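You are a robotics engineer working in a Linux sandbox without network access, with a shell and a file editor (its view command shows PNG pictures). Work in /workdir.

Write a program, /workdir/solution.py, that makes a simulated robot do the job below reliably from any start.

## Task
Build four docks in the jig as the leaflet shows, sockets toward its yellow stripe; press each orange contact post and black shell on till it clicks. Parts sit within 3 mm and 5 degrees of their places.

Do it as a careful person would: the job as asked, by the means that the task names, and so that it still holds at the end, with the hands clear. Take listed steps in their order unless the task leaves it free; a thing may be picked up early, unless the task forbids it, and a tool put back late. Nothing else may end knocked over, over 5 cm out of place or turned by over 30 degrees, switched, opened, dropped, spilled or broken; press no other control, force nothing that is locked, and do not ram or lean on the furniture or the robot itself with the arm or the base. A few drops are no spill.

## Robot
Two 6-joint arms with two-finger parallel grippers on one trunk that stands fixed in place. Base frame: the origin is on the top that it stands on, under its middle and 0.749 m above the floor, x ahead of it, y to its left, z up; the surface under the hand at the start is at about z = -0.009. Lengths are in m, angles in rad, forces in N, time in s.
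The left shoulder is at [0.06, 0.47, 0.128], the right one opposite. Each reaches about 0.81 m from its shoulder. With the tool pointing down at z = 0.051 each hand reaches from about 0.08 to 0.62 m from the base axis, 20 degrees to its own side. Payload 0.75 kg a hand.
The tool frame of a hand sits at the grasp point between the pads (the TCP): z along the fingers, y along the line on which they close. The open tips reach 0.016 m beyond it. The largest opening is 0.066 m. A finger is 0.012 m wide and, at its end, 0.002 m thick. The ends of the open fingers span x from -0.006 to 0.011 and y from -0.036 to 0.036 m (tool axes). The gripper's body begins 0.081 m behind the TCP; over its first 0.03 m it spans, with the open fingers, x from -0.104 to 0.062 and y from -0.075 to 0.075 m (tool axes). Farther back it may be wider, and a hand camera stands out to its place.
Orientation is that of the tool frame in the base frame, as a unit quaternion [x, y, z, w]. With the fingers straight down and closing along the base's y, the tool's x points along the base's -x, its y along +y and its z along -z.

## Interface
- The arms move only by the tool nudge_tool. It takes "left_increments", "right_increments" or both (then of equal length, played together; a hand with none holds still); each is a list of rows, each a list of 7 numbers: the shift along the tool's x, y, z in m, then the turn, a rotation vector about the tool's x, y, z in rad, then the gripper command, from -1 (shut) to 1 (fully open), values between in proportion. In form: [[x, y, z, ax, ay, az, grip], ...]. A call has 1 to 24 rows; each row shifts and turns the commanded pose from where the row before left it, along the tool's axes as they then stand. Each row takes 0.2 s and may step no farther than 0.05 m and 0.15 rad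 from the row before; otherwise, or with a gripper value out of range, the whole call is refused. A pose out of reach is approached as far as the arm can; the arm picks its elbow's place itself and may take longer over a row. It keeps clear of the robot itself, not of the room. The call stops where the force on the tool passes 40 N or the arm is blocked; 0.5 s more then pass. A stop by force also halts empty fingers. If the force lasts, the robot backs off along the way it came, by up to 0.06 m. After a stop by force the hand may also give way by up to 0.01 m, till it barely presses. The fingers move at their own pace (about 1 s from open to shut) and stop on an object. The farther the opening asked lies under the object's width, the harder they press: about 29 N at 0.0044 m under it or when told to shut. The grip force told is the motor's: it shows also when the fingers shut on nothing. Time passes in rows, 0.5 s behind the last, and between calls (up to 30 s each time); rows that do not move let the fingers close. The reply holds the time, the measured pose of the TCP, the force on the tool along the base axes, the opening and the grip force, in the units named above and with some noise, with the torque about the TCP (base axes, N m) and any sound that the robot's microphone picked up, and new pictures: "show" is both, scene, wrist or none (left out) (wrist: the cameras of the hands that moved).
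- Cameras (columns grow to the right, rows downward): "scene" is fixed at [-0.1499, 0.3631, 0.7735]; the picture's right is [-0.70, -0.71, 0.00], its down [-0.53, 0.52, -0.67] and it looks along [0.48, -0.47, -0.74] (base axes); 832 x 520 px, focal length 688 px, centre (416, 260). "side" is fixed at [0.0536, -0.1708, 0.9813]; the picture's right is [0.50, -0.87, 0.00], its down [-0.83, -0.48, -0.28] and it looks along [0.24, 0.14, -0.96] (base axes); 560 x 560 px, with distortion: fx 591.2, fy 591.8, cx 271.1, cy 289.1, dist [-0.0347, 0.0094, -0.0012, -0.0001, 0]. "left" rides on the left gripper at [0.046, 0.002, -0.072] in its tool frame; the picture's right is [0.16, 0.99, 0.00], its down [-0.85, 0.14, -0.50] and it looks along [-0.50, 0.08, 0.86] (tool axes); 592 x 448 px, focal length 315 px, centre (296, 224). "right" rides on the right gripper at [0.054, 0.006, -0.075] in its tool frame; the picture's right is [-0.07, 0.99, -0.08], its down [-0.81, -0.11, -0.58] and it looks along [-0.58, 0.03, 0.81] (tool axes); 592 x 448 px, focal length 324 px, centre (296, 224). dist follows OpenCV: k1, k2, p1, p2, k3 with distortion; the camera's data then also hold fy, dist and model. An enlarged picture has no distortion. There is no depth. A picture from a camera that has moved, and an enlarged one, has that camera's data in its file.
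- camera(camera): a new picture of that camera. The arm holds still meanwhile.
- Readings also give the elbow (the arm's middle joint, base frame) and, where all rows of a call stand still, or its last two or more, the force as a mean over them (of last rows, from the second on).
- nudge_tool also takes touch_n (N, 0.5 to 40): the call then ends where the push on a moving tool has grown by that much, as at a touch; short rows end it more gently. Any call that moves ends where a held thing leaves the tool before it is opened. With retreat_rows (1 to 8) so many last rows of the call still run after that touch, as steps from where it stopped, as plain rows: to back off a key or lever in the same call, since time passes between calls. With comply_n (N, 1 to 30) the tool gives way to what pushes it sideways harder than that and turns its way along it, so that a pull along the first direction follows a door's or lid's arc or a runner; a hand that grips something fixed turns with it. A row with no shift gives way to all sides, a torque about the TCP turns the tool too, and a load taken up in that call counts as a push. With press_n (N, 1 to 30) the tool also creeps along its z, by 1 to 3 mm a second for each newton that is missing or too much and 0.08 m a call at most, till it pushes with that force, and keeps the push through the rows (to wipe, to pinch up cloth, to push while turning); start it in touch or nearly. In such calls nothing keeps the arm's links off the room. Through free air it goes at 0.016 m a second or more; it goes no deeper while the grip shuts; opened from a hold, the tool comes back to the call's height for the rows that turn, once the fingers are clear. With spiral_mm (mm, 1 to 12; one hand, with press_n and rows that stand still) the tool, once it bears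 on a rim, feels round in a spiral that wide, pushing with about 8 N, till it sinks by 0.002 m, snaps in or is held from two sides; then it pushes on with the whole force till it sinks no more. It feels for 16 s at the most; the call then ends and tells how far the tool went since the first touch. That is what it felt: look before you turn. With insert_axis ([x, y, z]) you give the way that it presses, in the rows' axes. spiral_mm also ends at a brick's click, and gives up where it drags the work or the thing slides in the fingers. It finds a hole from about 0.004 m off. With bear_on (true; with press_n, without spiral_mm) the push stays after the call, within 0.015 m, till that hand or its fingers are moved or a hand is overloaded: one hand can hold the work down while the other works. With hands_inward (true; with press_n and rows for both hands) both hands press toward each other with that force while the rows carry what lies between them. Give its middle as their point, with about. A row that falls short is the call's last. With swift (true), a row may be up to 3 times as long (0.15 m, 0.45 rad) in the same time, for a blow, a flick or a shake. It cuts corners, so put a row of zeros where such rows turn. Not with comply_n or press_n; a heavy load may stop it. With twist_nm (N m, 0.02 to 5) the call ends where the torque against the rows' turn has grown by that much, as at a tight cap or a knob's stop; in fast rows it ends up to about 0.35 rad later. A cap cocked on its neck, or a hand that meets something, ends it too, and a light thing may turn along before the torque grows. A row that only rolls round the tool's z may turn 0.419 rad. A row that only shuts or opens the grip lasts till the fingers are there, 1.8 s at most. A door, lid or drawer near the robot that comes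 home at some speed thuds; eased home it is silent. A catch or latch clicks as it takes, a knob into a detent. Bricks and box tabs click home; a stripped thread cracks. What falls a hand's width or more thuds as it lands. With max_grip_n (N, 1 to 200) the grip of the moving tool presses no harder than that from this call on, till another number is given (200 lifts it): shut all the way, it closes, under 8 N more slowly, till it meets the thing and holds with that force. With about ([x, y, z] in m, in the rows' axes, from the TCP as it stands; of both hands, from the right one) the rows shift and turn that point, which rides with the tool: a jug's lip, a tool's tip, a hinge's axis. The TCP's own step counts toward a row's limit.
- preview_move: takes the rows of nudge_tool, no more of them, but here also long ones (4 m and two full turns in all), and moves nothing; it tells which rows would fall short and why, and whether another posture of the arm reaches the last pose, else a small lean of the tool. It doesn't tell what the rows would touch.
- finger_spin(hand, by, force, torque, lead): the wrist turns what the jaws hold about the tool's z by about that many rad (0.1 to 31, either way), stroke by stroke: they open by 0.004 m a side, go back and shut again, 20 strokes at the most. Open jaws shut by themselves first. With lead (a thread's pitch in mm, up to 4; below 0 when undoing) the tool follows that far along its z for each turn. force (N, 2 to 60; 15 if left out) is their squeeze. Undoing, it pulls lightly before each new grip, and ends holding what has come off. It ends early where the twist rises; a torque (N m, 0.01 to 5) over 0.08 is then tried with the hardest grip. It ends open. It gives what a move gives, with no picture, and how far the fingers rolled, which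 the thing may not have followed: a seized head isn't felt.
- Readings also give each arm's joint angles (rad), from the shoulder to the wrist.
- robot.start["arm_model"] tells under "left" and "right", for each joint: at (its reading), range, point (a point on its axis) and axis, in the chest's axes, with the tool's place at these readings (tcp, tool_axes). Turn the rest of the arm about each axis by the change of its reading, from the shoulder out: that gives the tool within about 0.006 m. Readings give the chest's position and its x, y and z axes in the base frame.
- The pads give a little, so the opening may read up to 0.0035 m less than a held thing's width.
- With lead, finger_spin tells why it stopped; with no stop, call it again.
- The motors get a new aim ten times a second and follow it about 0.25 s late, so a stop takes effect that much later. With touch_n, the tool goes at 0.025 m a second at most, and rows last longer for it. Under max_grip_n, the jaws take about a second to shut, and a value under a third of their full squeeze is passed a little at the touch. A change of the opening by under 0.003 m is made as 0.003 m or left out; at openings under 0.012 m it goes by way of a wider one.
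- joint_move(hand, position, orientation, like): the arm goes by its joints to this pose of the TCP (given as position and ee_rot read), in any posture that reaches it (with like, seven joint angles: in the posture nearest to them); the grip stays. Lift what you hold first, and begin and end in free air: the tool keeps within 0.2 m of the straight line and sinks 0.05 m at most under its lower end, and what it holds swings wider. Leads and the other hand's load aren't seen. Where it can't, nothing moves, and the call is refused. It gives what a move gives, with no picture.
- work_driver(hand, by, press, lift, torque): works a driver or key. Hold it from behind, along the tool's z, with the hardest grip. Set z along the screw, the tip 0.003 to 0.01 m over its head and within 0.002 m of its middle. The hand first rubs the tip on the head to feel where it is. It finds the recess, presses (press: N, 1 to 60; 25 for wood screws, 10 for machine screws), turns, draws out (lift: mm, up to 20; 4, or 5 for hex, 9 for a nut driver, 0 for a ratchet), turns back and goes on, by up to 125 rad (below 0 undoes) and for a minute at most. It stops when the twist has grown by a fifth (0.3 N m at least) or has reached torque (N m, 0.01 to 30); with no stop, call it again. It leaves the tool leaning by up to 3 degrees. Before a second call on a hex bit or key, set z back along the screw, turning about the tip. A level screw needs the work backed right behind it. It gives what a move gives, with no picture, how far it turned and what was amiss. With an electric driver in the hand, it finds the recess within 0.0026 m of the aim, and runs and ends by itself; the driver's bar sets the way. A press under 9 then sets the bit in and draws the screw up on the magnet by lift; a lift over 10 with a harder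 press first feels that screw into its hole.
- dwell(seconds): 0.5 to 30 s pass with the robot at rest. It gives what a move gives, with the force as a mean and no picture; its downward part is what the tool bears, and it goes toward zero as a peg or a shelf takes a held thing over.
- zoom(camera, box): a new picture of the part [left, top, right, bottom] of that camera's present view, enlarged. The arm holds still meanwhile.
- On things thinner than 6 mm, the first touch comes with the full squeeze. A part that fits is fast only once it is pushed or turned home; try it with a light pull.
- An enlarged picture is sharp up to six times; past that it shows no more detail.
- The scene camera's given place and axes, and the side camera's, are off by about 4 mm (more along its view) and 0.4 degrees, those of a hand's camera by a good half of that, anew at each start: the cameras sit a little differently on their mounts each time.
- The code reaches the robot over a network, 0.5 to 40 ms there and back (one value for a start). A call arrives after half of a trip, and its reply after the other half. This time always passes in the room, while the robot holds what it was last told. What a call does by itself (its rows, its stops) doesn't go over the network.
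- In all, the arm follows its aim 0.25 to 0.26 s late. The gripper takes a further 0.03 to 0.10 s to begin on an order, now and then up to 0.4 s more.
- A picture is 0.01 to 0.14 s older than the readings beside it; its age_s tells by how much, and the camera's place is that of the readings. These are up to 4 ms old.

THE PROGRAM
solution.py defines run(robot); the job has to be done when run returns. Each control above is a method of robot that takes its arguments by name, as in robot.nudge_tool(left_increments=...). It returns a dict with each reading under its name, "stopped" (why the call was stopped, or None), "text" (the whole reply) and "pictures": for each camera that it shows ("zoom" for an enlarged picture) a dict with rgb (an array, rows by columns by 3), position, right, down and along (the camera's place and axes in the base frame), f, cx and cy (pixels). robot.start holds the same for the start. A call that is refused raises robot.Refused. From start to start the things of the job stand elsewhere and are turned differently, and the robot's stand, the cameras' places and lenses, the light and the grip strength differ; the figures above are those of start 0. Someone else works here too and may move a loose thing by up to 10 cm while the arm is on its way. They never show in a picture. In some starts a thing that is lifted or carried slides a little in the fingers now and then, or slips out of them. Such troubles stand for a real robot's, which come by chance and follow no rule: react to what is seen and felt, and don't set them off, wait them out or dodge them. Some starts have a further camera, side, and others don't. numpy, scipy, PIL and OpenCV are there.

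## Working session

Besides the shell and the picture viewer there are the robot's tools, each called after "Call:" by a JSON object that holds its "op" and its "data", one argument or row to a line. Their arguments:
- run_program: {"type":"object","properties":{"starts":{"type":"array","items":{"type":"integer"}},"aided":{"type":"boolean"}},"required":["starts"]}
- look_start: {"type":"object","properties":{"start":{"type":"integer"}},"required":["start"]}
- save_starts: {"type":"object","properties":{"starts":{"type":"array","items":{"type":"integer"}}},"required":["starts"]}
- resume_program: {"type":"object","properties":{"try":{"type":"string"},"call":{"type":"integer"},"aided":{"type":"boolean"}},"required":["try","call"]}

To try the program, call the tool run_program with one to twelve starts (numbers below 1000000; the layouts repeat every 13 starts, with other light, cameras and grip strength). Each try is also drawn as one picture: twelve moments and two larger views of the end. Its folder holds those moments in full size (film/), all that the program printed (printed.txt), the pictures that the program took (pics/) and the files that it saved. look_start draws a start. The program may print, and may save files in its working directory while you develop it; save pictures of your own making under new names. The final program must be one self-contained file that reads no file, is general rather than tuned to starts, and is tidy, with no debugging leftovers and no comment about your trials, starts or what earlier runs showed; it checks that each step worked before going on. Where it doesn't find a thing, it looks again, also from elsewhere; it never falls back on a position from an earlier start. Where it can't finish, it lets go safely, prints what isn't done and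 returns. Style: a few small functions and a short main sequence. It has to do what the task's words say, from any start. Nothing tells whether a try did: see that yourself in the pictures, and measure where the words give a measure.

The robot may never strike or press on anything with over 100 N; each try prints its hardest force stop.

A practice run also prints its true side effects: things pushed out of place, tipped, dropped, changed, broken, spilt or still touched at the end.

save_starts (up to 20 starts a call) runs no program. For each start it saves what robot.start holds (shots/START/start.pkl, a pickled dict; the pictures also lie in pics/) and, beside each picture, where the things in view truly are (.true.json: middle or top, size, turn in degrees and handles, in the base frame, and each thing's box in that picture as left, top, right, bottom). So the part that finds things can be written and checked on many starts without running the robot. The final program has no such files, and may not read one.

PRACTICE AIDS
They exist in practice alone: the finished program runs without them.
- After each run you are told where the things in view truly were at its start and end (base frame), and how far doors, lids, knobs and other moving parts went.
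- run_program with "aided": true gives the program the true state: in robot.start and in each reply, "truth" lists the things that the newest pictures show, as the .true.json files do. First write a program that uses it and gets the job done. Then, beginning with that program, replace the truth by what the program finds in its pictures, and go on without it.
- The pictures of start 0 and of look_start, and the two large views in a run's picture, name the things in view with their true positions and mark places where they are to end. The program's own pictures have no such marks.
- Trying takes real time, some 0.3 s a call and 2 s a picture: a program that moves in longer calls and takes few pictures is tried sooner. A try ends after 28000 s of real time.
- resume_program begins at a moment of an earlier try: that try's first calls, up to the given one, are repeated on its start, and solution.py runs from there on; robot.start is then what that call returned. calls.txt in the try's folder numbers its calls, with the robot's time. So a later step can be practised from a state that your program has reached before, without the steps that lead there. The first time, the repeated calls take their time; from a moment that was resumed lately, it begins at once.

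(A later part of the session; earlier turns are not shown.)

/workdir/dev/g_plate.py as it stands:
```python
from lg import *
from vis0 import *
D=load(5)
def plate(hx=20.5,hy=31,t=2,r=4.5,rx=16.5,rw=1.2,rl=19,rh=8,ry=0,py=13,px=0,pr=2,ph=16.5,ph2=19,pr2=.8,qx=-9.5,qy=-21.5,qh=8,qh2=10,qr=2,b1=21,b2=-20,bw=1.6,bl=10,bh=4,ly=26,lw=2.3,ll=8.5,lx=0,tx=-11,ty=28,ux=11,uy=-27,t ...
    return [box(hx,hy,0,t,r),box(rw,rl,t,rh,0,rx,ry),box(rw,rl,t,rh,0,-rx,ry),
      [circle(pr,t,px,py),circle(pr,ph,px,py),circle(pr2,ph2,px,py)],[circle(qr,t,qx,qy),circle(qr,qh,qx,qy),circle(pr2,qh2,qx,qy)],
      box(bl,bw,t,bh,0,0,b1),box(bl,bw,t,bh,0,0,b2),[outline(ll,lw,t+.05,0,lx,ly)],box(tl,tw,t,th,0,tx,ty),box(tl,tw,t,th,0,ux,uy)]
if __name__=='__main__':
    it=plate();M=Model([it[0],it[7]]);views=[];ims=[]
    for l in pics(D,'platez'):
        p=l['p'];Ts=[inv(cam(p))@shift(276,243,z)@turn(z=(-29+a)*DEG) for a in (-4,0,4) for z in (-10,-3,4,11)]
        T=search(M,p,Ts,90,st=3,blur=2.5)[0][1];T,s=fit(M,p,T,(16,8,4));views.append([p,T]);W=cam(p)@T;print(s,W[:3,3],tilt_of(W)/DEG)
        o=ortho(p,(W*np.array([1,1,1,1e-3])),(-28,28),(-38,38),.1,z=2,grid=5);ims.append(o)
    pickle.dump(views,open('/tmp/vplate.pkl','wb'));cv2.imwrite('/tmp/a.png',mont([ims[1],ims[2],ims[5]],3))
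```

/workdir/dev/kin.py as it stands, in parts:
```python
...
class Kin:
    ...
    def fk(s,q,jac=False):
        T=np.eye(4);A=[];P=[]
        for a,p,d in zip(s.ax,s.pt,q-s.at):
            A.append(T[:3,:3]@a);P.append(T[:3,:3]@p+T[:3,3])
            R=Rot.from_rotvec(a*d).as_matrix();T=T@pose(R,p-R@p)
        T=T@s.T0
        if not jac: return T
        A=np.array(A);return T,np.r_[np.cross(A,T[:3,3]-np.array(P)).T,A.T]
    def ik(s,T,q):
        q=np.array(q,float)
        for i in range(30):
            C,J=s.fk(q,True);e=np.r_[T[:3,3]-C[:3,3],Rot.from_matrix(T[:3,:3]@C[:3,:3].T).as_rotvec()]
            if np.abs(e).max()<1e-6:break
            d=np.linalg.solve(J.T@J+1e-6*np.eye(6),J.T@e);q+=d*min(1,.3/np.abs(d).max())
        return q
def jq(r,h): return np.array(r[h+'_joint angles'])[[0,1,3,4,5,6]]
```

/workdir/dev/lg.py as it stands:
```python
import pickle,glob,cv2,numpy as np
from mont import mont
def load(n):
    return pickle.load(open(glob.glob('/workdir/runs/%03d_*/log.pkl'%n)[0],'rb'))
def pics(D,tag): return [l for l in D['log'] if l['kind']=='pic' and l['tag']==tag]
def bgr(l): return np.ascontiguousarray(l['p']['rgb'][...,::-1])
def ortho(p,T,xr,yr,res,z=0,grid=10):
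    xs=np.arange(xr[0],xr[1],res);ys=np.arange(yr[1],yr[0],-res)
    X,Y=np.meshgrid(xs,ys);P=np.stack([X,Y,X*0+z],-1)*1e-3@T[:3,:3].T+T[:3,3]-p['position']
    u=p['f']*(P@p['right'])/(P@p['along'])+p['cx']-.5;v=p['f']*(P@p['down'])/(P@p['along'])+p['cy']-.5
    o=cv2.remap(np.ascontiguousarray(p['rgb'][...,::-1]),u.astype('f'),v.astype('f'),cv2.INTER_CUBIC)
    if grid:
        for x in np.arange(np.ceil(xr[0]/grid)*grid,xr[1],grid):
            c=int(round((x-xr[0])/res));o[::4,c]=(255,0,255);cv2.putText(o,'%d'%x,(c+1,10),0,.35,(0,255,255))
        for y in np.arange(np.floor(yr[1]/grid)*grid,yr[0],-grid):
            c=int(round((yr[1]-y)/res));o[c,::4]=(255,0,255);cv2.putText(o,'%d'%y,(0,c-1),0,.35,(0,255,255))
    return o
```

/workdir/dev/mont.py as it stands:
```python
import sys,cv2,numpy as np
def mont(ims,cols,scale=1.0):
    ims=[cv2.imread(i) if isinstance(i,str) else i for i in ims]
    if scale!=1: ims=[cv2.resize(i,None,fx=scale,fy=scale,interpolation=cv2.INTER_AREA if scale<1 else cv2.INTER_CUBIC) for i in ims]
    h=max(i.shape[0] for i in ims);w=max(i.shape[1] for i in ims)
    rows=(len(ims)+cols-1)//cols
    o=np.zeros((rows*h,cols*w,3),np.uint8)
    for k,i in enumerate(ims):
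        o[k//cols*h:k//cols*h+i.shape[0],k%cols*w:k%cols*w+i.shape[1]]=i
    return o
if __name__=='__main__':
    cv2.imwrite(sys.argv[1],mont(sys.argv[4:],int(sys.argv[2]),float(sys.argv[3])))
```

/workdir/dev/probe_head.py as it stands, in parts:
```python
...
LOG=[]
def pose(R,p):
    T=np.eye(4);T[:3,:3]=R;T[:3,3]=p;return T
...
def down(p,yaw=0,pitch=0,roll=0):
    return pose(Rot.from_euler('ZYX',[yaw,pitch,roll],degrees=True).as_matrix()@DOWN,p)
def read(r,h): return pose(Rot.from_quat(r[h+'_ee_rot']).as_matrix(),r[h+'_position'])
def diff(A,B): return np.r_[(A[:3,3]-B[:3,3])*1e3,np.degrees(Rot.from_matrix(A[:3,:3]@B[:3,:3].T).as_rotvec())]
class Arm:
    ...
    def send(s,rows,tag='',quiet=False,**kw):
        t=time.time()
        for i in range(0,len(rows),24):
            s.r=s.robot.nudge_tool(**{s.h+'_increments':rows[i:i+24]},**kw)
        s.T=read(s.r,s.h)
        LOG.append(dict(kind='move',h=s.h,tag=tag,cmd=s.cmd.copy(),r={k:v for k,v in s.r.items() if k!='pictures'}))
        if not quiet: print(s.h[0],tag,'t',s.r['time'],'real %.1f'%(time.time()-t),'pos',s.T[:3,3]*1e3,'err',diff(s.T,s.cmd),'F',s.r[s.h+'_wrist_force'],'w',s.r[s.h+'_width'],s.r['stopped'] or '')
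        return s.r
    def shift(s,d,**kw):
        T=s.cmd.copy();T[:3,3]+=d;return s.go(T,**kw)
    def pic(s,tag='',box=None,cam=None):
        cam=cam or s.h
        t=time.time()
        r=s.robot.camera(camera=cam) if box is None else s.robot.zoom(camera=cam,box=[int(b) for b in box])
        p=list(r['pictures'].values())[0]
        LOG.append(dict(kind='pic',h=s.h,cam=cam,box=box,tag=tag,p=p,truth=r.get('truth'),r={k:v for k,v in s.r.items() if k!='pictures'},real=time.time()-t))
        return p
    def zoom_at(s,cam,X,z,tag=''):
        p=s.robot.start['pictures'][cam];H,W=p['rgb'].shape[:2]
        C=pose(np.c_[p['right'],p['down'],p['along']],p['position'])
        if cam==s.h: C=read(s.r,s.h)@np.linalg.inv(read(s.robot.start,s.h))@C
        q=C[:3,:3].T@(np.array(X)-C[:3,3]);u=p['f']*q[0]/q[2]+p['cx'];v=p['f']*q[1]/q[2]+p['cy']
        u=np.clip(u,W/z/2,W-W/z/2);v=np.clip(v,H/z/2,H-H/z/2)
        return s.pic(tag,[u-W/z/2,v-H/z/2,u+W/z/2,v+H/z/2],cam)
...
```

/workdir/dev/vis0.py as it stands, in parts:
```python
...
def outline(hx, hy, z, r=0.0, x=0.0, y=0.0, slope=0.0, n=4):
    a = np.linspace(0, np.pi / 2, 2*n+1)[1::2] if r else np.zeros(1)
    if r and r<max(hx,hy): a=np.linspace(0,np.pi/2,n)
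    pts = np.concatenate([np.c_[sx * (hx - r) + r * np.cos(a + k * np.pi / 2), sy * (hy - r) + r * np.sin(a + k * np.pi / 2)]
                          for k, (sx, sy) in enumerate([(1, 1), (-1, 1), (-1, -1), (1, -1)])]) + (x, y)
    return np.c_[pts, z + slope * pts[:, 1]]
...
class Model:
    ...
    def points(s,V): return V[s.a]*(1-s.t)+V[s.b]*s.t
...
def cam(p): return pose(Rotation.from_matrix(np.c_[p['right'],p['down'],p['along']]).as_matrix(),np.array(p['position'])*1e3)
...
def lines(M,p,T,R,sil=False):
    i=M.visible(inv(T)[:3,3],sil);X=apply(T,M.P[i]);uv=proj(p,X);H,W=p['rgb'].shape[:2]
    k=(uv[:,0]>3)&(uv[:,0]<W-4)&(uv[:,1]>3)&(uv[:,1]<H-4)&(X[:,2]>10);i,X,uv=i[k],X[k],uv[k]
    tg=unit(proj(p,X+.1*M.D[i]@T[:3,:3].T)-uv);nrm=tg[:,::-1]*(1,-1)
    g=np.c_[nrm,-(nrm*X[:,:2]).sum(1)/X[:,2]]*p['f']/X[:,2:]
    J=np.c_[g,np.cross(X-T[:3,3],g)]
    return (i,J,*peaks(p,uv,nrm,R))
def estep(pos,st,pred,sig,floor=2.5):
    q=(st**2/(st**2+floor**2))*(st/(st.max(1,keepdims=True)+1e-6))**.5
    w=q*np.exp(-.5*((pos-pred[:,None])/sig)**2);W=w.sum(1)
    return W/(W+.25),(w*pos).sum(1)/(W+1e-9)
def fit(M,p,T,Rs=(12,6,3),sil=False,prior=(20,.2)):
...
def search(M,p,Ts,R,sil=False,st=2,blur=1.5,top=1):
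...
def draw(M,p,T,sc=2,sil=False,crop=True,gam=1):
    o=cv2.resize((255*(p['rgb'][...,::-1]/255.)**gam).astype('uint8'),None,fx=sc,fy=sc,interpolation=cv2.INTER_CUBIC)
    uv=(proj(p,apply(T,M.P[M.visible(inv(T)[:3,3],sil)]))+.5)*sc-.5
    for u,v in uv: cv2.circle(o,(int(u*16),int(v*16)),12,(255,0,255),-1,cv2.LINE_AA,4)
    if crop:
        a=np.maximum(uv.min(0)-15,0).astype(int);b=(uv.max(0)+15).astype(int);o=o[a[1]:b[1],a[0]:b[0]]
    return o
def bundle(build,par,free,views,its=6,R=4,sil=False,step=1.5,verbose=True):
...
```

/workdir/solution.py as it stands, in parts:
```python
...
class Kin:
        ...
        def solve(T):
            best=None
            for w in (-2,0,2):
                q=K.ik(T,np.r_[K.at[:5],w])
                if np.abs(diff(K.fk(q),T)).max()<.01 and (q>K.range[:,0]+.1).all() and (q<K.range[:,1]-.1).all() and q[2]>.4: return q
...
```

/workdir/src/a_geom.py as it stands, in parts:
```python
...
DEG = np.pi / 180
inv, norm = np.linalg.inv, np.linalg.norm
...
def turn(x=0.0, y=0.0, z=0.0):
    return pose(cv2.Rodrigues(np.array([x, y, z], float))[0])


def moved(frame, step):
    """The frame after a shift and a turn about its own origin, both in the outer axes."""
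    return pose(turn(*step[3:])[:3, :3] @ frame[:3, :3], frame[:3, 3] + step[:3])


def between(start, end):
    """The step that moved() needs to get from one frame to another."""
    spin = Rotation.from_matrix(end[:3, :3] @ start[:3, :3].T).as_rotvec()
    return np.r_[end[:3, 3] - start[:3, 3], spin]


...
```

View /tmp/a.png

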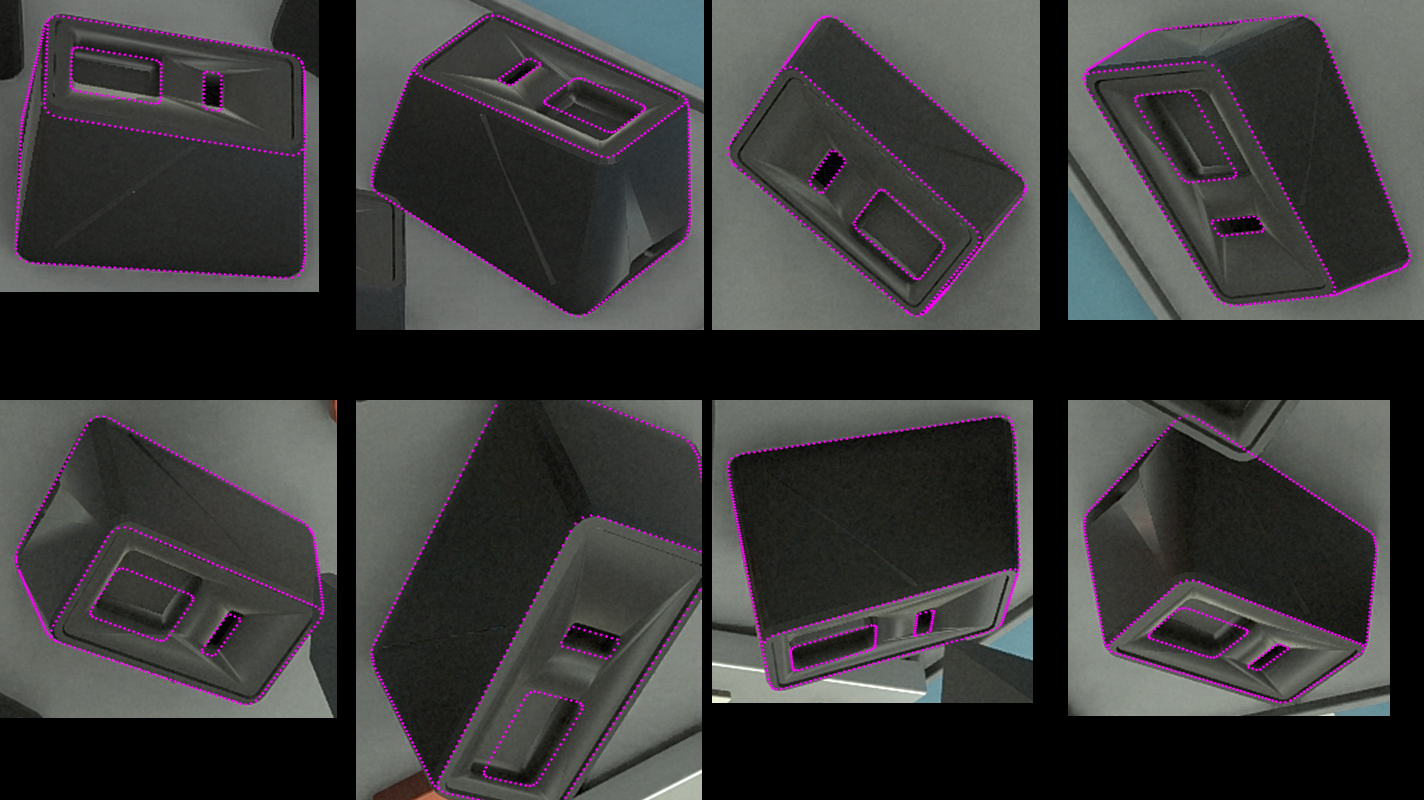

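```bash
cd /workdir/dev; cat > g9.py <<'E'
from g_plate import *
vs=pickle.load(open('/tmp/vshell.pkl','rb'))
def shell(hx,hy,r,tx,ty,tr,tc,h,sl,z1,ox,oy,oc,ax,ay,ac,mx,my,mh,t0,o0,a0,oz,az):
    k=sl/100
    return [[outline(hx-.05,hy-.05,0,r),outline(hx,hy,z1,r),outline(tx+mx,ty+my,h-mh,tr+.3,t0,tc,k),outline(tx,ty,h,tr,t0,tc,k)],[outline(ox,oy,h+.05+abs(oz),0,o0,oc,k)],[outline(ax,ay,h+.05+abs(az),1.5,a0,ac,k)]]
par=dict(hx=20.8,hy=31.3,r=3.5,tx=14,ty=27.5,tr=3,tc=0,h=37.2,sl=15,z1=2,ox=4.6,oy=1.9,oc=-8.4,ax=6.9,ay=9.6,ac=12.5,mx=.7,my=.5,mh=2,t0=0,o0=.3,a0=2.2,oz=.1,az=.1)
M=Model(shell(**par))
for v in vs:
    Ts=[v[1]@turn(a*DEG,b*DEG,0) for a in range(-8,9,2) for b in range(-6,7,2)]
    v[1],s=max([fit(M,v[0],T,(10,6,4)) for _,T in search(M,v[0],Ts,12,blur=2,top=4)],key=lambda r:r[1]);v.append(s)
print(np.round([v[2] for v in vs],2));vs=[v[:2] for v in vs if v[2]>.55]
par=bundle(shell,par,[k for k in par if k not in('hy','mh','z1','mx','my','oz','az')],vs,8,4)
par=bundle(shell,par,[k for k in par if k not in('hy','mh','oz','az')],vs,8,3)
M=Model(shell(**par),1.2)
ims=[draw(M,p,T,1.4,sil=False)[:340,:400] for p,T in vs[1:5]]
# fingers
import kin
def finger(x0,x1,z,y0,y1,a0,a1,b0,b1,L=25):
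    it=[]
    for sg in(1,-1):
        it.append([outline((x1-x0+(a0+a1)*k)/2,(y1-y0+(b1-b0)*k)/2,z-L*k,0,(x1+x0+(a1-a0)*k)/2,sg*(33+(y0+y1+(b0+b1)*k)/2)) for k in(1,0)])
    return it
par=dict(x0=-4,x1=6,z=16,y0=0,y1=1.5,a0=7,a1=7,b0=0,b1=10);M=Model(finger(**par),1);vf=[]
for s in range(20):
    S=pickle.load(open(f'../shots/{s}/start.pkl','rb'))
    for h in('left','right'):
        T=kin.read(S,h);T[:3,3]*=1e3;p=S['pictures'][h];vf.append([p,inv(cam(p))@T])
X=np.array([inv(v[1]) for v in vf]);print('cam',X[:,:3,3].min(0),X[:,:3,3].max(0),X[:,:3,2].min(0),X[:,:3,2].max(0),X[:,0,0].min(),X[:,0,0].max(),[f(v[0]['f'] for v in vf) for f in(min,max)])
pickle.dump(vf,open('/tmp/vf.pkl','wb'))
for p,T in vf[2:6]: ims.append(draw(M,p,T,1,crop=False,gam=.6)[110:380,60:530])
cv2.imwrite('/tmp/a.png',mont(ims,4))
E
python3 g9.py
```

```text
[0.74 0.78 0.86 0.81 0.82 0.81 0.73 0.74 0.77 0.78 0.87 0.82 0.89 0.89
 0.82 0.91 0.84 0.93 0.83 0.94]
hx=20.91(0.04), r=3.45(0.13), tx=14.38(0.03), ty=27.56(0.04), tr=1.99(0.09), tc=0.02(0.07), h=37.08(0.07), sl=16.08(0.19), ox=4.91(0.05), oy=1.96(0.03), oc=-8.22(0.08), ax=7.35(0.03), ay=9.64(0.03), ac=12.51(0.08), t0=0.49(0.05), o0=0.72(0.07), a0=2.85(0.06) [0.75 0.76 0.8  0.74 0.76 0.71 0.72 0.81 0.79 0.82 0.85 0.75 0.86 0.82
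 0.76 0.87 0.74 0.9  0.75 0.9 ]
hx=20.79(0.05), r=3.45(0.13), tx=14.56(0.03), ty=27.78(0.04), tr=3.15(0.11), tc=0.01(0.07), h=37.60(0.09), sl=16.16(0.19), z1=4.50(0.30), ox=4.90(0.05), oy=1.93(0.03), oc=-8.23(0.08), ax=7.52(0.03), ay=9.66(0.03), ac=12.61(0.08), mx=0.81(0.07), my=0.81(0.04), t0=0.51(0.05), o0=0.94(0.07), a0=2.95(0.06) [0.77 0.78 0.85 0.8  0.73 0.69 0.71 0.79 0.81 0.82 0.87 0.82 0.87 0.83
 0.78 0.86 0.74 0.91 0.77 0.91]
cam [ 44.83  -8.18 -76.35] [ 56.28   8.98 -68.73] [-0.64 -0.1   0.76] [-0.5   0.08  0.87] -0.15006461205952742 0.1594664253399928 [259.6, 329.1]
```

View /tmp/a.png

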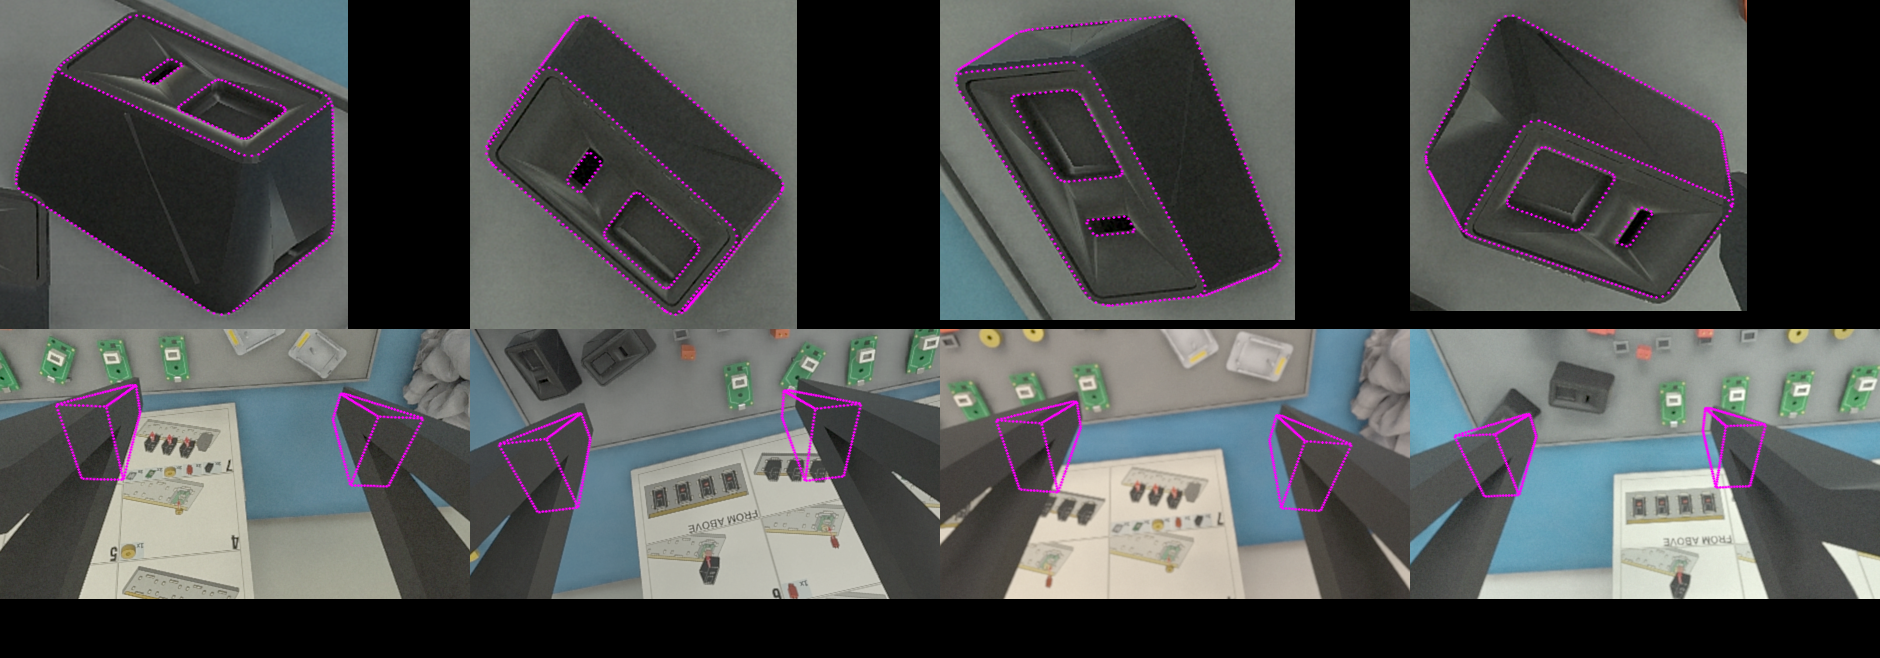

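```bash
cd /workdir/dev; cat > k1.py <<'E'
from lg import *
from vis0 import *
import kin
np.set_printoptions(precision=1,suppress=True,linewidth=200)
O=pickle.load(open('kindata.pkl','rb'))
for st,o in O.items():
  for h in('left','right'):
    K=kin.Kin(o['start'],h);A=[];B=[];Q=[];QC=[];JZ=[]
    for r in o['res']:
        if r['h']!=h: continue
        q=K.ik(kin.read(r['r'],h),kin.jq(r['r'],h));J=K.fk(q,True)[1];Q.append(q);QC.append(r['qc']);JZ.append(J[2])
        A.append(r['qc']-q);B.append(-J.T@np.r_[r['r'][h+'_wrist_force'],r['r'][h+'_moment']])
    A=np.array(A);B=np.array(B);Q=np.array(Q);JZ=np.array(JZ);f=[np.polyfit(A[:,j],B[:,j],1) for j in range(6)]
    print(st,h,'K',np.array([x[0] for x in f]),'zero at',np.array([-x[1]/x[0]*1e3 for x in f]),'res',np.array([np.std(B[:,j]-np.polyval(f[j],A[:,j]))/f[j][0]*1e3 for j in range(6)]))
    d=np.diff(Q,axis=0)[:45];a=A[1:46]*1e3
    for sg in(1,-1): print('   ',sg,np.array([a[sg*d[:,j]>.01,j].mean() for j in range(6)]),np.array([a[sg*d[:,j]>.01,j].std() for j in range(6)]),'sh',np.polyfit(-JZ[1:46,1][sg*d[:,1]>.01]-.5,a[sg*d[:,1]>.01,1],1))
E
python3 k1.py; cd ..; (cat dev/probe_head.py; sed 1,3d dev/kin.py; cat <<'E'
def goq(A,K,q,tag,**kw):
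    n=int(np.ceil(max(np.abs(q-A.q).max()/.06,np.abs(q-A.q)[:3].max()/.04,1)))
    rows=[]
    for i in range(1,n+1): rows+=A.rows(K.fk(A.q+(q-A.q)*i/n),.045)
    A.q=q;r=A.send(rows,tag,True,**kw);LOG[-1]['qc']=q.copy()
    if r['stopped'] or 'reach' in r['text']: print(r['text']);raise RuntimeError
def main(robot):
    arms={h:Arm(robot,h) for h in('left','right')};Ks={h:Kin(robot.start,h) for h in arms}
    for h,A in arms.items():
        K=Ks[h];A.q=K.at.copy();sg=1 if h=='left' else -1
        goq(A,K,K.ik(down([.3,sg*.47,.25]),A.q),'park')
    A=arms['right'];K=Ks['right'];X=np.array([.25,-.1,.2]);v=X-robot.start['pictures']['scene']['position'];v/=np.linalg.norm(v)
    z=np.array([0,0,-1.]);z-=v*(v@z);z/=np.linalg.norm(z)
    q=K.ik(pose(np.c_[np.cross(v,z),v,z],X+.06*z),np.r_[K.at[:5],0]);print(q)
    for k in (0,1):
        q2=q.copy();q2[5]=(q[5]+k*np.pi/2+np.pi/2)%np.pi-np.pi/2
        goq(A,K,q2,'side');A.zoom_at('scene',X-.02*z,2.4,'hand');A.zoom_at('scene',X+.035*z,6,'hand')
    goq(A,K,K.ik(down([.2,-.1,.2]),K.at),'w')
    for g in (1,.5,0,-.3,-.6,-1):
        A.g=g;A.shift([0,0,0],hold=2);A.pic('w')
E
) > solution.py
```

```text
0 left K [ 45.7 -15.9 126.9   1.  -44.8   0.8] zero at [ -2.9 -34.8  11.7 -15.1 -10.7  -5.4] res [  7.2 -32.5  12.6 120.6 -31.2  27.4]
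    1 [ 0.7  2.4 15.7  8.7 -5.2  1.2] [1.8 6.2 4.5 2.8 6.9 4.3] sh [-146.7    4.4]
    -1 [ -5.  -32.9   7.7   3.1  -8.6 -10.7] [ 1.3  4.5 11.1  2.1  4.3  0. ] sh [-91.4 -35.3]
0 right K [  14.4  -18.5  194.7    2.7 -112.9    1.6] zero at [ -2.1 -19.8  -1.6  -1.3  -2.   -4.6] res [ 18.1 -23.5   4.3  43.3  -8.1  14.6]
    1 [ 1.2 10.9  6.2  6.4  3.7  3.4] [1.4 3.2 3.3 2.2 3.3 2.5] sh [-56.3   9.1]
    -1 [ -4.2 -21.7 -11.3  -2.2  -8.1  -4.3] [1.8 3.7 4.4 2.6 3.5 0. ] sh [-78.2 -28.4]
5 left K [  23.2  -12.1  160.8    8.8 -122.6    1.9] zero at [ -1.5 -32.8   2.9   8.   -1.8  -0.1] res [ 11.1 -40.8   7.5  13.   -8.9  14.9]
    1 [0.8 9.4 9.5 9.7 3.5 3.6] [1.3 4.5 5.5 1.6 4.9 2.6] sh [-60.2   9.1]
    -1 [ -5.2 -30.2  -4.1   3.5  -5.8  -1.9] [1.2 4.9 8.2 2.9 4.1 0. ] sh [-103.6  -35.4]
5 right K [   7.2  -11.8  178.2    5.7 -122.1    1.9] zero at [ -9.4 -34.3  -3.9  -4.2   3.2   1. ] res [ 35.  -37.3   5.3  20.6  -7.2  12.4]
    1 [ 4.  16.   4.   3.9  6.8  6.5] [2.1 3.7 4.5 2.5 4.5 2.9] sh [-34.1  15.9]
    -1 [ -1.4 -23.3 -10.8  -2.1  -4.5   1.5] [2.2 3.5 5.3 3.2 4.4 0. ] sh [-73.8 -27.3]
8 left K [  11.5  -23.2  177.6    8.9 -110.9    1.6] zero at [ -6.6 -18.    0.4   4.3  -1.1   1.3] res [ 24.3 -22.8   7.9  11.9 -12.5  15.8]
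    1 [ 1.8 12.3  7.5  9.7  3.6  2.7] [1.5 5.5 5.  2.7 5.6 3.1] sh [-89.1  12.7]
    -1 [ -4.5 -27.1  -7.    2.6  -4.2  -0.4] [2.2 3.1 9.5 2.7 4.6 0. ] sh [-66.1 -29.1]
8 right K [ 26.5 -17.9 168.7   7.  -91.3   2.1] zero at [ -4.4 -22.7  -3.4   1.3   2.5  -3.7] res [  9.6 -21.9   6.   18.  -11.7  12.1]
    1 [-0.7 12.4  5.8  5.1  7.   0.1] [1.9 4.4 2.9 2.2 5.1 3.8] sh [-58.6  10.7]
    -1 [ -5.5 -22.7 -11.9  -0.3  -2.   -9.3] [1.5 4.  6.9 2.6 3.8 0. ] sh [-73.9 -28.8]
```

Call:
{"op": "run_program", "data": {
  "starts": [0],
  "aided": true
}}

```text
start 0: the program ran to its end; ended at 33 s after 22 calls; force stops 0; side effects: none; picture: runs/007_start0/film.png
truly, at the start (base frame, m): base plate middle [0.25, 0.165, 0.006], turned -108.0 degrees; circuit board middle [0.41, 0.063, 0.008], turned -83.0 degrees; ring weight middle [0.33, 0.122, 0.0], turned -154.0 degrees; base plate middle [0.276, 0.243, 0.006], turned -29.0 degrees; circuit board middle [0.418, -0.005, 0.008], turned -83.0 degrees; ring weight middle [0.342, 0.061, 0.004], turned -83.0 degrees; base plate middle [0.354, 0.167, 0.006], turned -109.0 degrees; circuit board middle [0.426, -0.073, 0.008], turned -83.0 degrees; ring weight middle [0.333, 0.029, 0.0], turned -47.0 degrees; base plate middle [0.369, 0.239, 0.006], turned -66.0 degrees; circuit board middle [0.435, -0.141, 0.008], turned -83.0 degrees; ring weight middle [0.355, -0.009, 0.0], turned -35.0 degrees; contact post middle [0.354, -0.09, 0.013], turned 96.0 degrees; dock shell middle [0.315, -0.267, 0.017], turned -49.0 degrees; contact post middle [0.38, -0.126, 0.001], turned 176.0 degrees; dock shell middle [0.302, -0.343, 0.017], turned 90.0 degrees
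truly, at the end (base frame, m): base plate middle [0.25, 0.165, 0.006], turned -108.0 degrees; circuit board middle [0.41, 0.063, 0.008], turned -83.0 degrees; ring weight middle [0.33, 0.122, 0.0], turned -154.0 degrees; base plate middle [0.276, 0.243, 0.006], turned -29.0 degrees; circuit board middle [0.418, -0.005, 0.008], turned -83.0 degrees; ring weight middle [0.342, 0.061, 0.004], turned -83.0 degrees; base plate middle [0.354, 0.167, 0.006], turned -109.0 degrees; circuit board middle [0.426, -0.073, 0.008], turned -83.0 degrees; ring weight middle [0.333, 0.029, 0.0], turned -47.0 degrees; base plate middle [0.369, 0.239, 0.006], turned -66.0 degrees; circuit board middle [0.435, -0.141, 0.008], turned -83.0 degrees; ring weight middle [0.355, -0.009, 0.0], turned -35.0 degrees; contact post middle [0.354, -0.09, 0.013], turned 96.0 degrees; dock shell middle [0.315, -0.267, 0.017], turned -49.0 degrees; contact post middle [0.38, -0.126, 0.001], turned 176.0 degrees; dock shell middle [0.302, -0.343, 0.017], turned 90.0 degrees
[ 0.87  0.18  1.77  0.81  1.19 -3.3 ]
r  t 26.1 real 0.7 pos [ 200.3 -100.1  187.6] err [  0.3   -0.1  -12.4   -1.49   0.57  -0.34] F [0.2, -0.5, -2.8] w 0.066 
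r  t 27.5 real 0.8 pos [ 199.7 -100.4  188.3] err [ -0.3   -0.4  -11.7   -1.38   0.46  -0.11] F [0.3, -0.2, -3.8] w 0.0499 
r  t 29.0 real 0.9 pos [ 199.8 -100.4  189.7] err [ -0.2   -0.4  -10.3   -1.6    0.11   0.11] F [0.3, -1.6, -4.6] w 0.0331 
r  t 30.4 real 0.8 pos [ 199.8 -100.4  189.7] err [ -0.2   -0.4  -10.3   -1.6    0.11   0.11] F [0.3, 1.3, -1.4] w 0.023 
r  t 31.7 real 0.7 pos [ 199.8 -100.4  189.7] err [ -0.2   -0.4  -10.3   -1.6    0.11   0.11] F [0.7, 1.3, -0.7] w 0.013 
r  t 33.1 real 0.8 pos [ 199.8 -100.4  189.7] err [ -0.2   -0.4  -10.3   -1.6    0.11   0.11] F [1.3, 2.7, -1.9] w 0.0
```

```bash
cd /workdir/dev; python3 - <<'E'
from lg import *
from vis0 import *
import kin
D=load(7);ims=[]
for k,l in enumerate(pics(D,'hand')):
    T=kin.read(l['r'],'right');p=l['p'];p['rgb']=(255*(p['rgb']/255.)**.6).astype('uint8')
    P=T@(pose(np.array([[1,0,0],[0,0,1],[0,-1,0.]])) if k<2 else pose(np.array([[0,0,-1],[1,0,0],[0,-1,0.]])))
    ims.append(ortho(p,P,(-120,120),(-30,190),.34,grid=20) if k%2==0 else ortho(p,P,(-50,70),(-25,85),.17,grid=10))
cv2.imwrite('/tmp/a.png',mont(ims,2))
E
```

```text
(no output)
```

View /tmp/a.png

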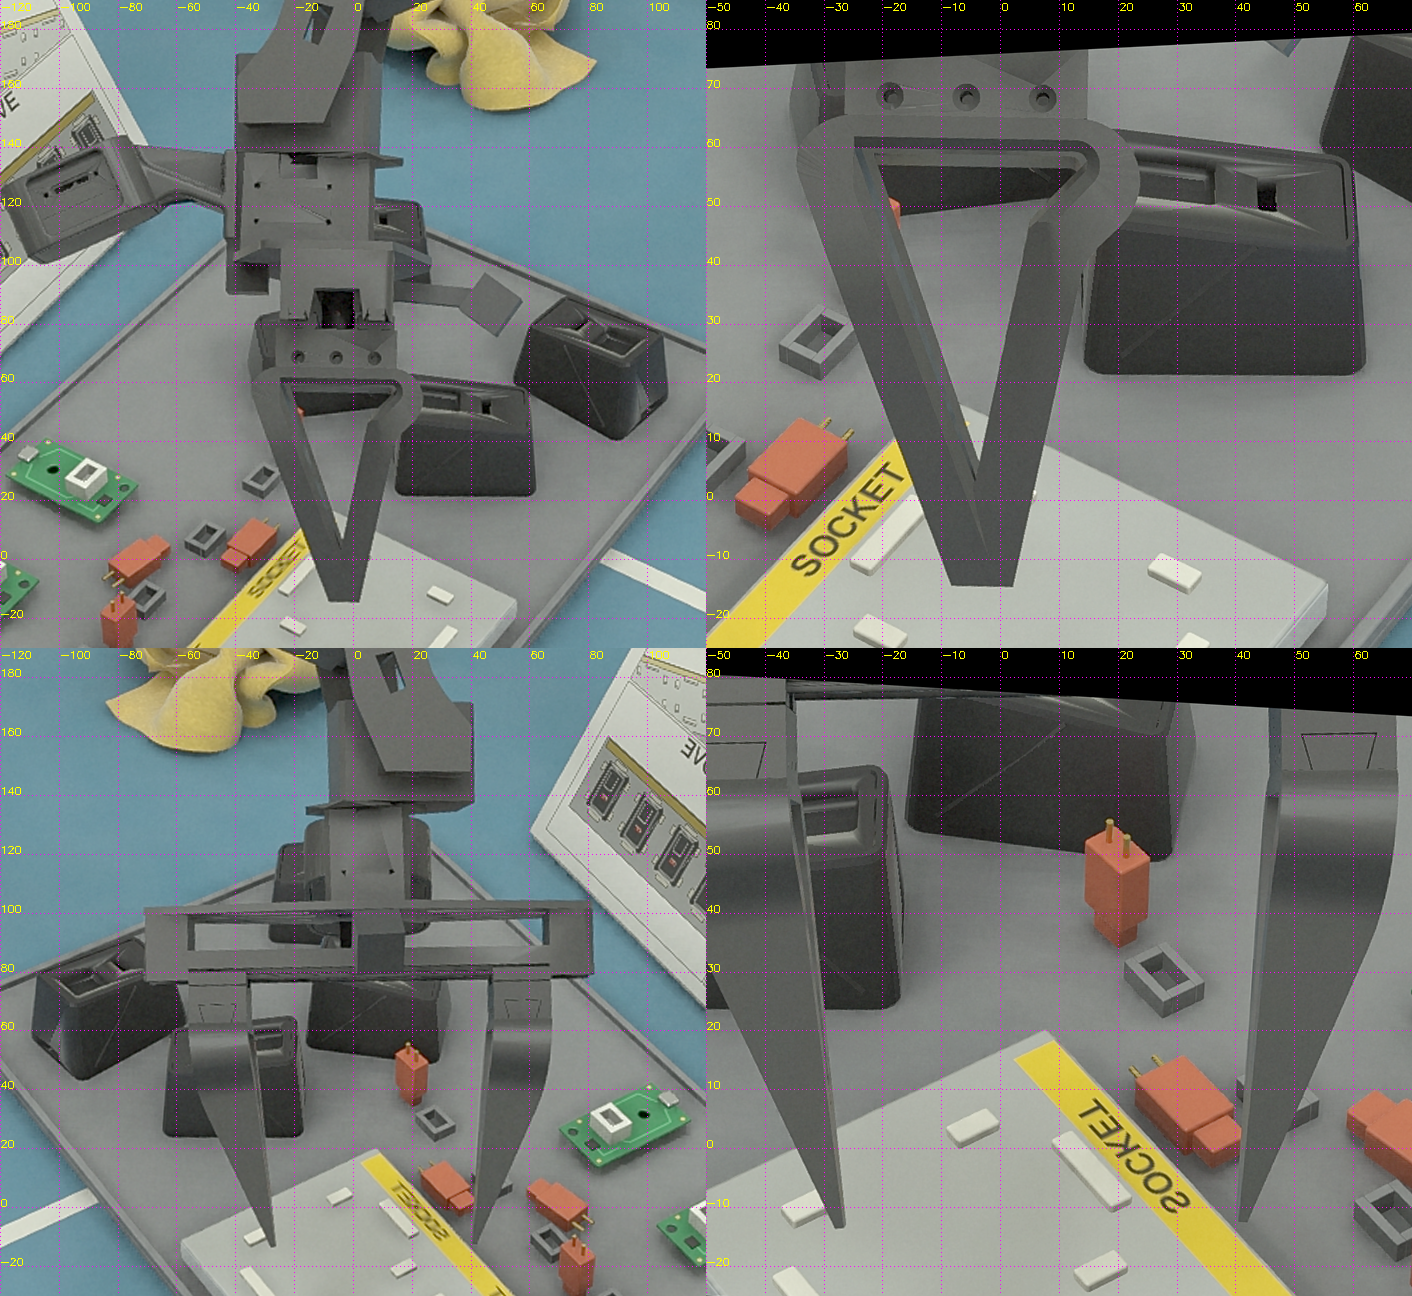

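```bash
cd /workdir/dev; cat > g10.py <<'E'
from lg import *
from vis0 import *
import kin
np.set_printoptions(precision=2,suppress=True,linewidth=200)
def finger(w,x0,x1,z,y0,y1,X0,X1,Y0,Y1):
    return [[outline((X1-X0)/2,(Y1-Y0)/2,-24,0,(X0+X1)/2,sg*(w/2+(Y0+Y1)/2)),outline((x1-x0)/2,(y1-y0)/2,z,0,(x0+x1)/2,sg*(w/2+(y0+y1)/2))] for sg in(1,-1)]
par=dict(x0=-2,x1=8,z=16,y0=0,y1=1.5,X0=-16,X1=17.5,Y0=3.3,Y1=17)
vf=[[[(p,66.)],T,T] for p,T in pickle.load(open('/tmp/vf.pkl','rb'))]
for n,h,tags in((7,'right',['w']),(4,'left',['g1','g0','g-1'])):
    D=load(n);L=[l for t in tags for l in pics(D,t) if l['cam']==h];T=kin.read(L[0]['r'],h);T[:3,3]*=1e3;T=inv(cam(L[0]['p']))@T
    vf.append([[(l['p'],l['r'][h+'_width']*1e3) for l in L if l['r'][h+'_width']>.005],T,T])
free=list(par);p0=dict(par)
for it,R in enumerate([16,16,12,12,8,8,6,4,4,3,3,3]):
    A=np.eye(len(free))*.02;B=np.zeros(len(free));rs=[];cache={}
    for v in vf:
        T=v[1];Hh=np.zeros((6,6));g=np.zeros(6);C=np.zeros((len(free),6))
        for p,w in v[0]:
            if w not in cache:
                M=Model(finger(w,**par),1.);cache[w]=M,np.array([(M.points(np.concatenate([np.array(r).reshape(-1,3) for r in finger(w,**{**par,k:par[k]+1e-3})]))-M.P)/1e-3 for k in free])
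            M,dP=cache[w];i,J,pos,st=lines(M,p,T,R,True);ww,m=estep(pos,st,np.zeros(len(i)),R/3,8);ww=ww*(M.P[i,2]>-23)
            Jp=np.einsum('nk,pnk->np',J[:,:3]@T[:3,:3],dP[:,i]);Hh+=J.T@(J*ww[:,None]);g+=J.T@(ww*m);C+=Jp.T@(J*ww[:,None]);A+=Jp.T@(Jp*ww[:,None]);B+=Jp.T@(ww*m);rs.append(np.sqrt((ww*m*m).sum()/ww.sum()))
        Pr=np.diag([1/4.]*3+[1/.003**2]*3);Hh+=Pr;g+=Pr@between(T,v[2]);Hi=inv(Hh);A-=C@Hi@C.T;B-=C@Hi@g;v[3:]=[Hi,g,C]
    d=np.linalg.solve(A,B)
    for k,x in zip(free,d): par[k]+=x
    for v in vf: v[1]=moved(v[1],v[3]@(v[4]-v[5].T@d))
print({k:round(float(x),2) for k,x in par.items()},np.sqrt(np.diag(inv(A))),np.median(rs))
E=np.array([between(inv(v[2]),inv(v[1])) for v in vf]);print(E[:,:3].mean(0),E[:,:3].std(0),E[:,3:].std(0)/DEG,E[[0,1,-1,-2],:3])
O=pickle.load(open('kindata.pkl','rb'))
for st,o in O.items():
  for h in('left','right'):
    K=kin.Kin(o['start'],h);A=[];B=[]
    for r in o['res']:
        if r['h']!=h or r['tag']!='fine': continue
        q=K.ik(kin.read(r['r'],h),kin.jq(r['r'],h));J=K.fk(q,True)[1];A.append(np.c_[-inv(J.T)[:3]*(r['qc']-q),np.eye(3)]);B.append(r['r'][h+'_wrist_force'])
    A=np.concatenate(A);B=np.concatenate(B);x=np.linalg.lstsq(A,B)[0];print(x[:5],np.std(A@x-B))
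E
python3 g10.py
```

```text
{'x0': -0.51, 'x1': 9.46, 'z': 15.24, 'y0': -0.07, 'y1': 1.61, 'X0': -14.34, 'X1': 17.26, 'Y0': 3.7, 'Y1': 18.96} [0.32 0.31 0.33 0.04 0.09 0.35 0.32 0.06 0.27] 0.2123378557116226
[-0.01 -0.55  0.  ] [1.94 1.36 2.87] [0.1  0.09 0.27] [[-1.99 -1.75  2.91]
 [ 2.47  0.24  0.77]
 [-2.12 -1.71  3.03]
 [ 2.26  0.6   0.72]]
[ 54.2   53.53  75.73 326.5  -99.28] 1.4723706143332598
[ 76.28  45.1   85.72  95.56 -20.08] 1.0735777235074684
[ 27.69  54.85  52.52 749.8  -12.62] 1.2989479363284184
[  11.35   57.63   47.2  -390.11    9.59] 1.294939447046309
[  23.71   62.85   52.09 -120.18   -9.69] 1.6156943530830017
[ 83.22  51.28  78.51 527.27 -17.79] 1.0533037276697879
```

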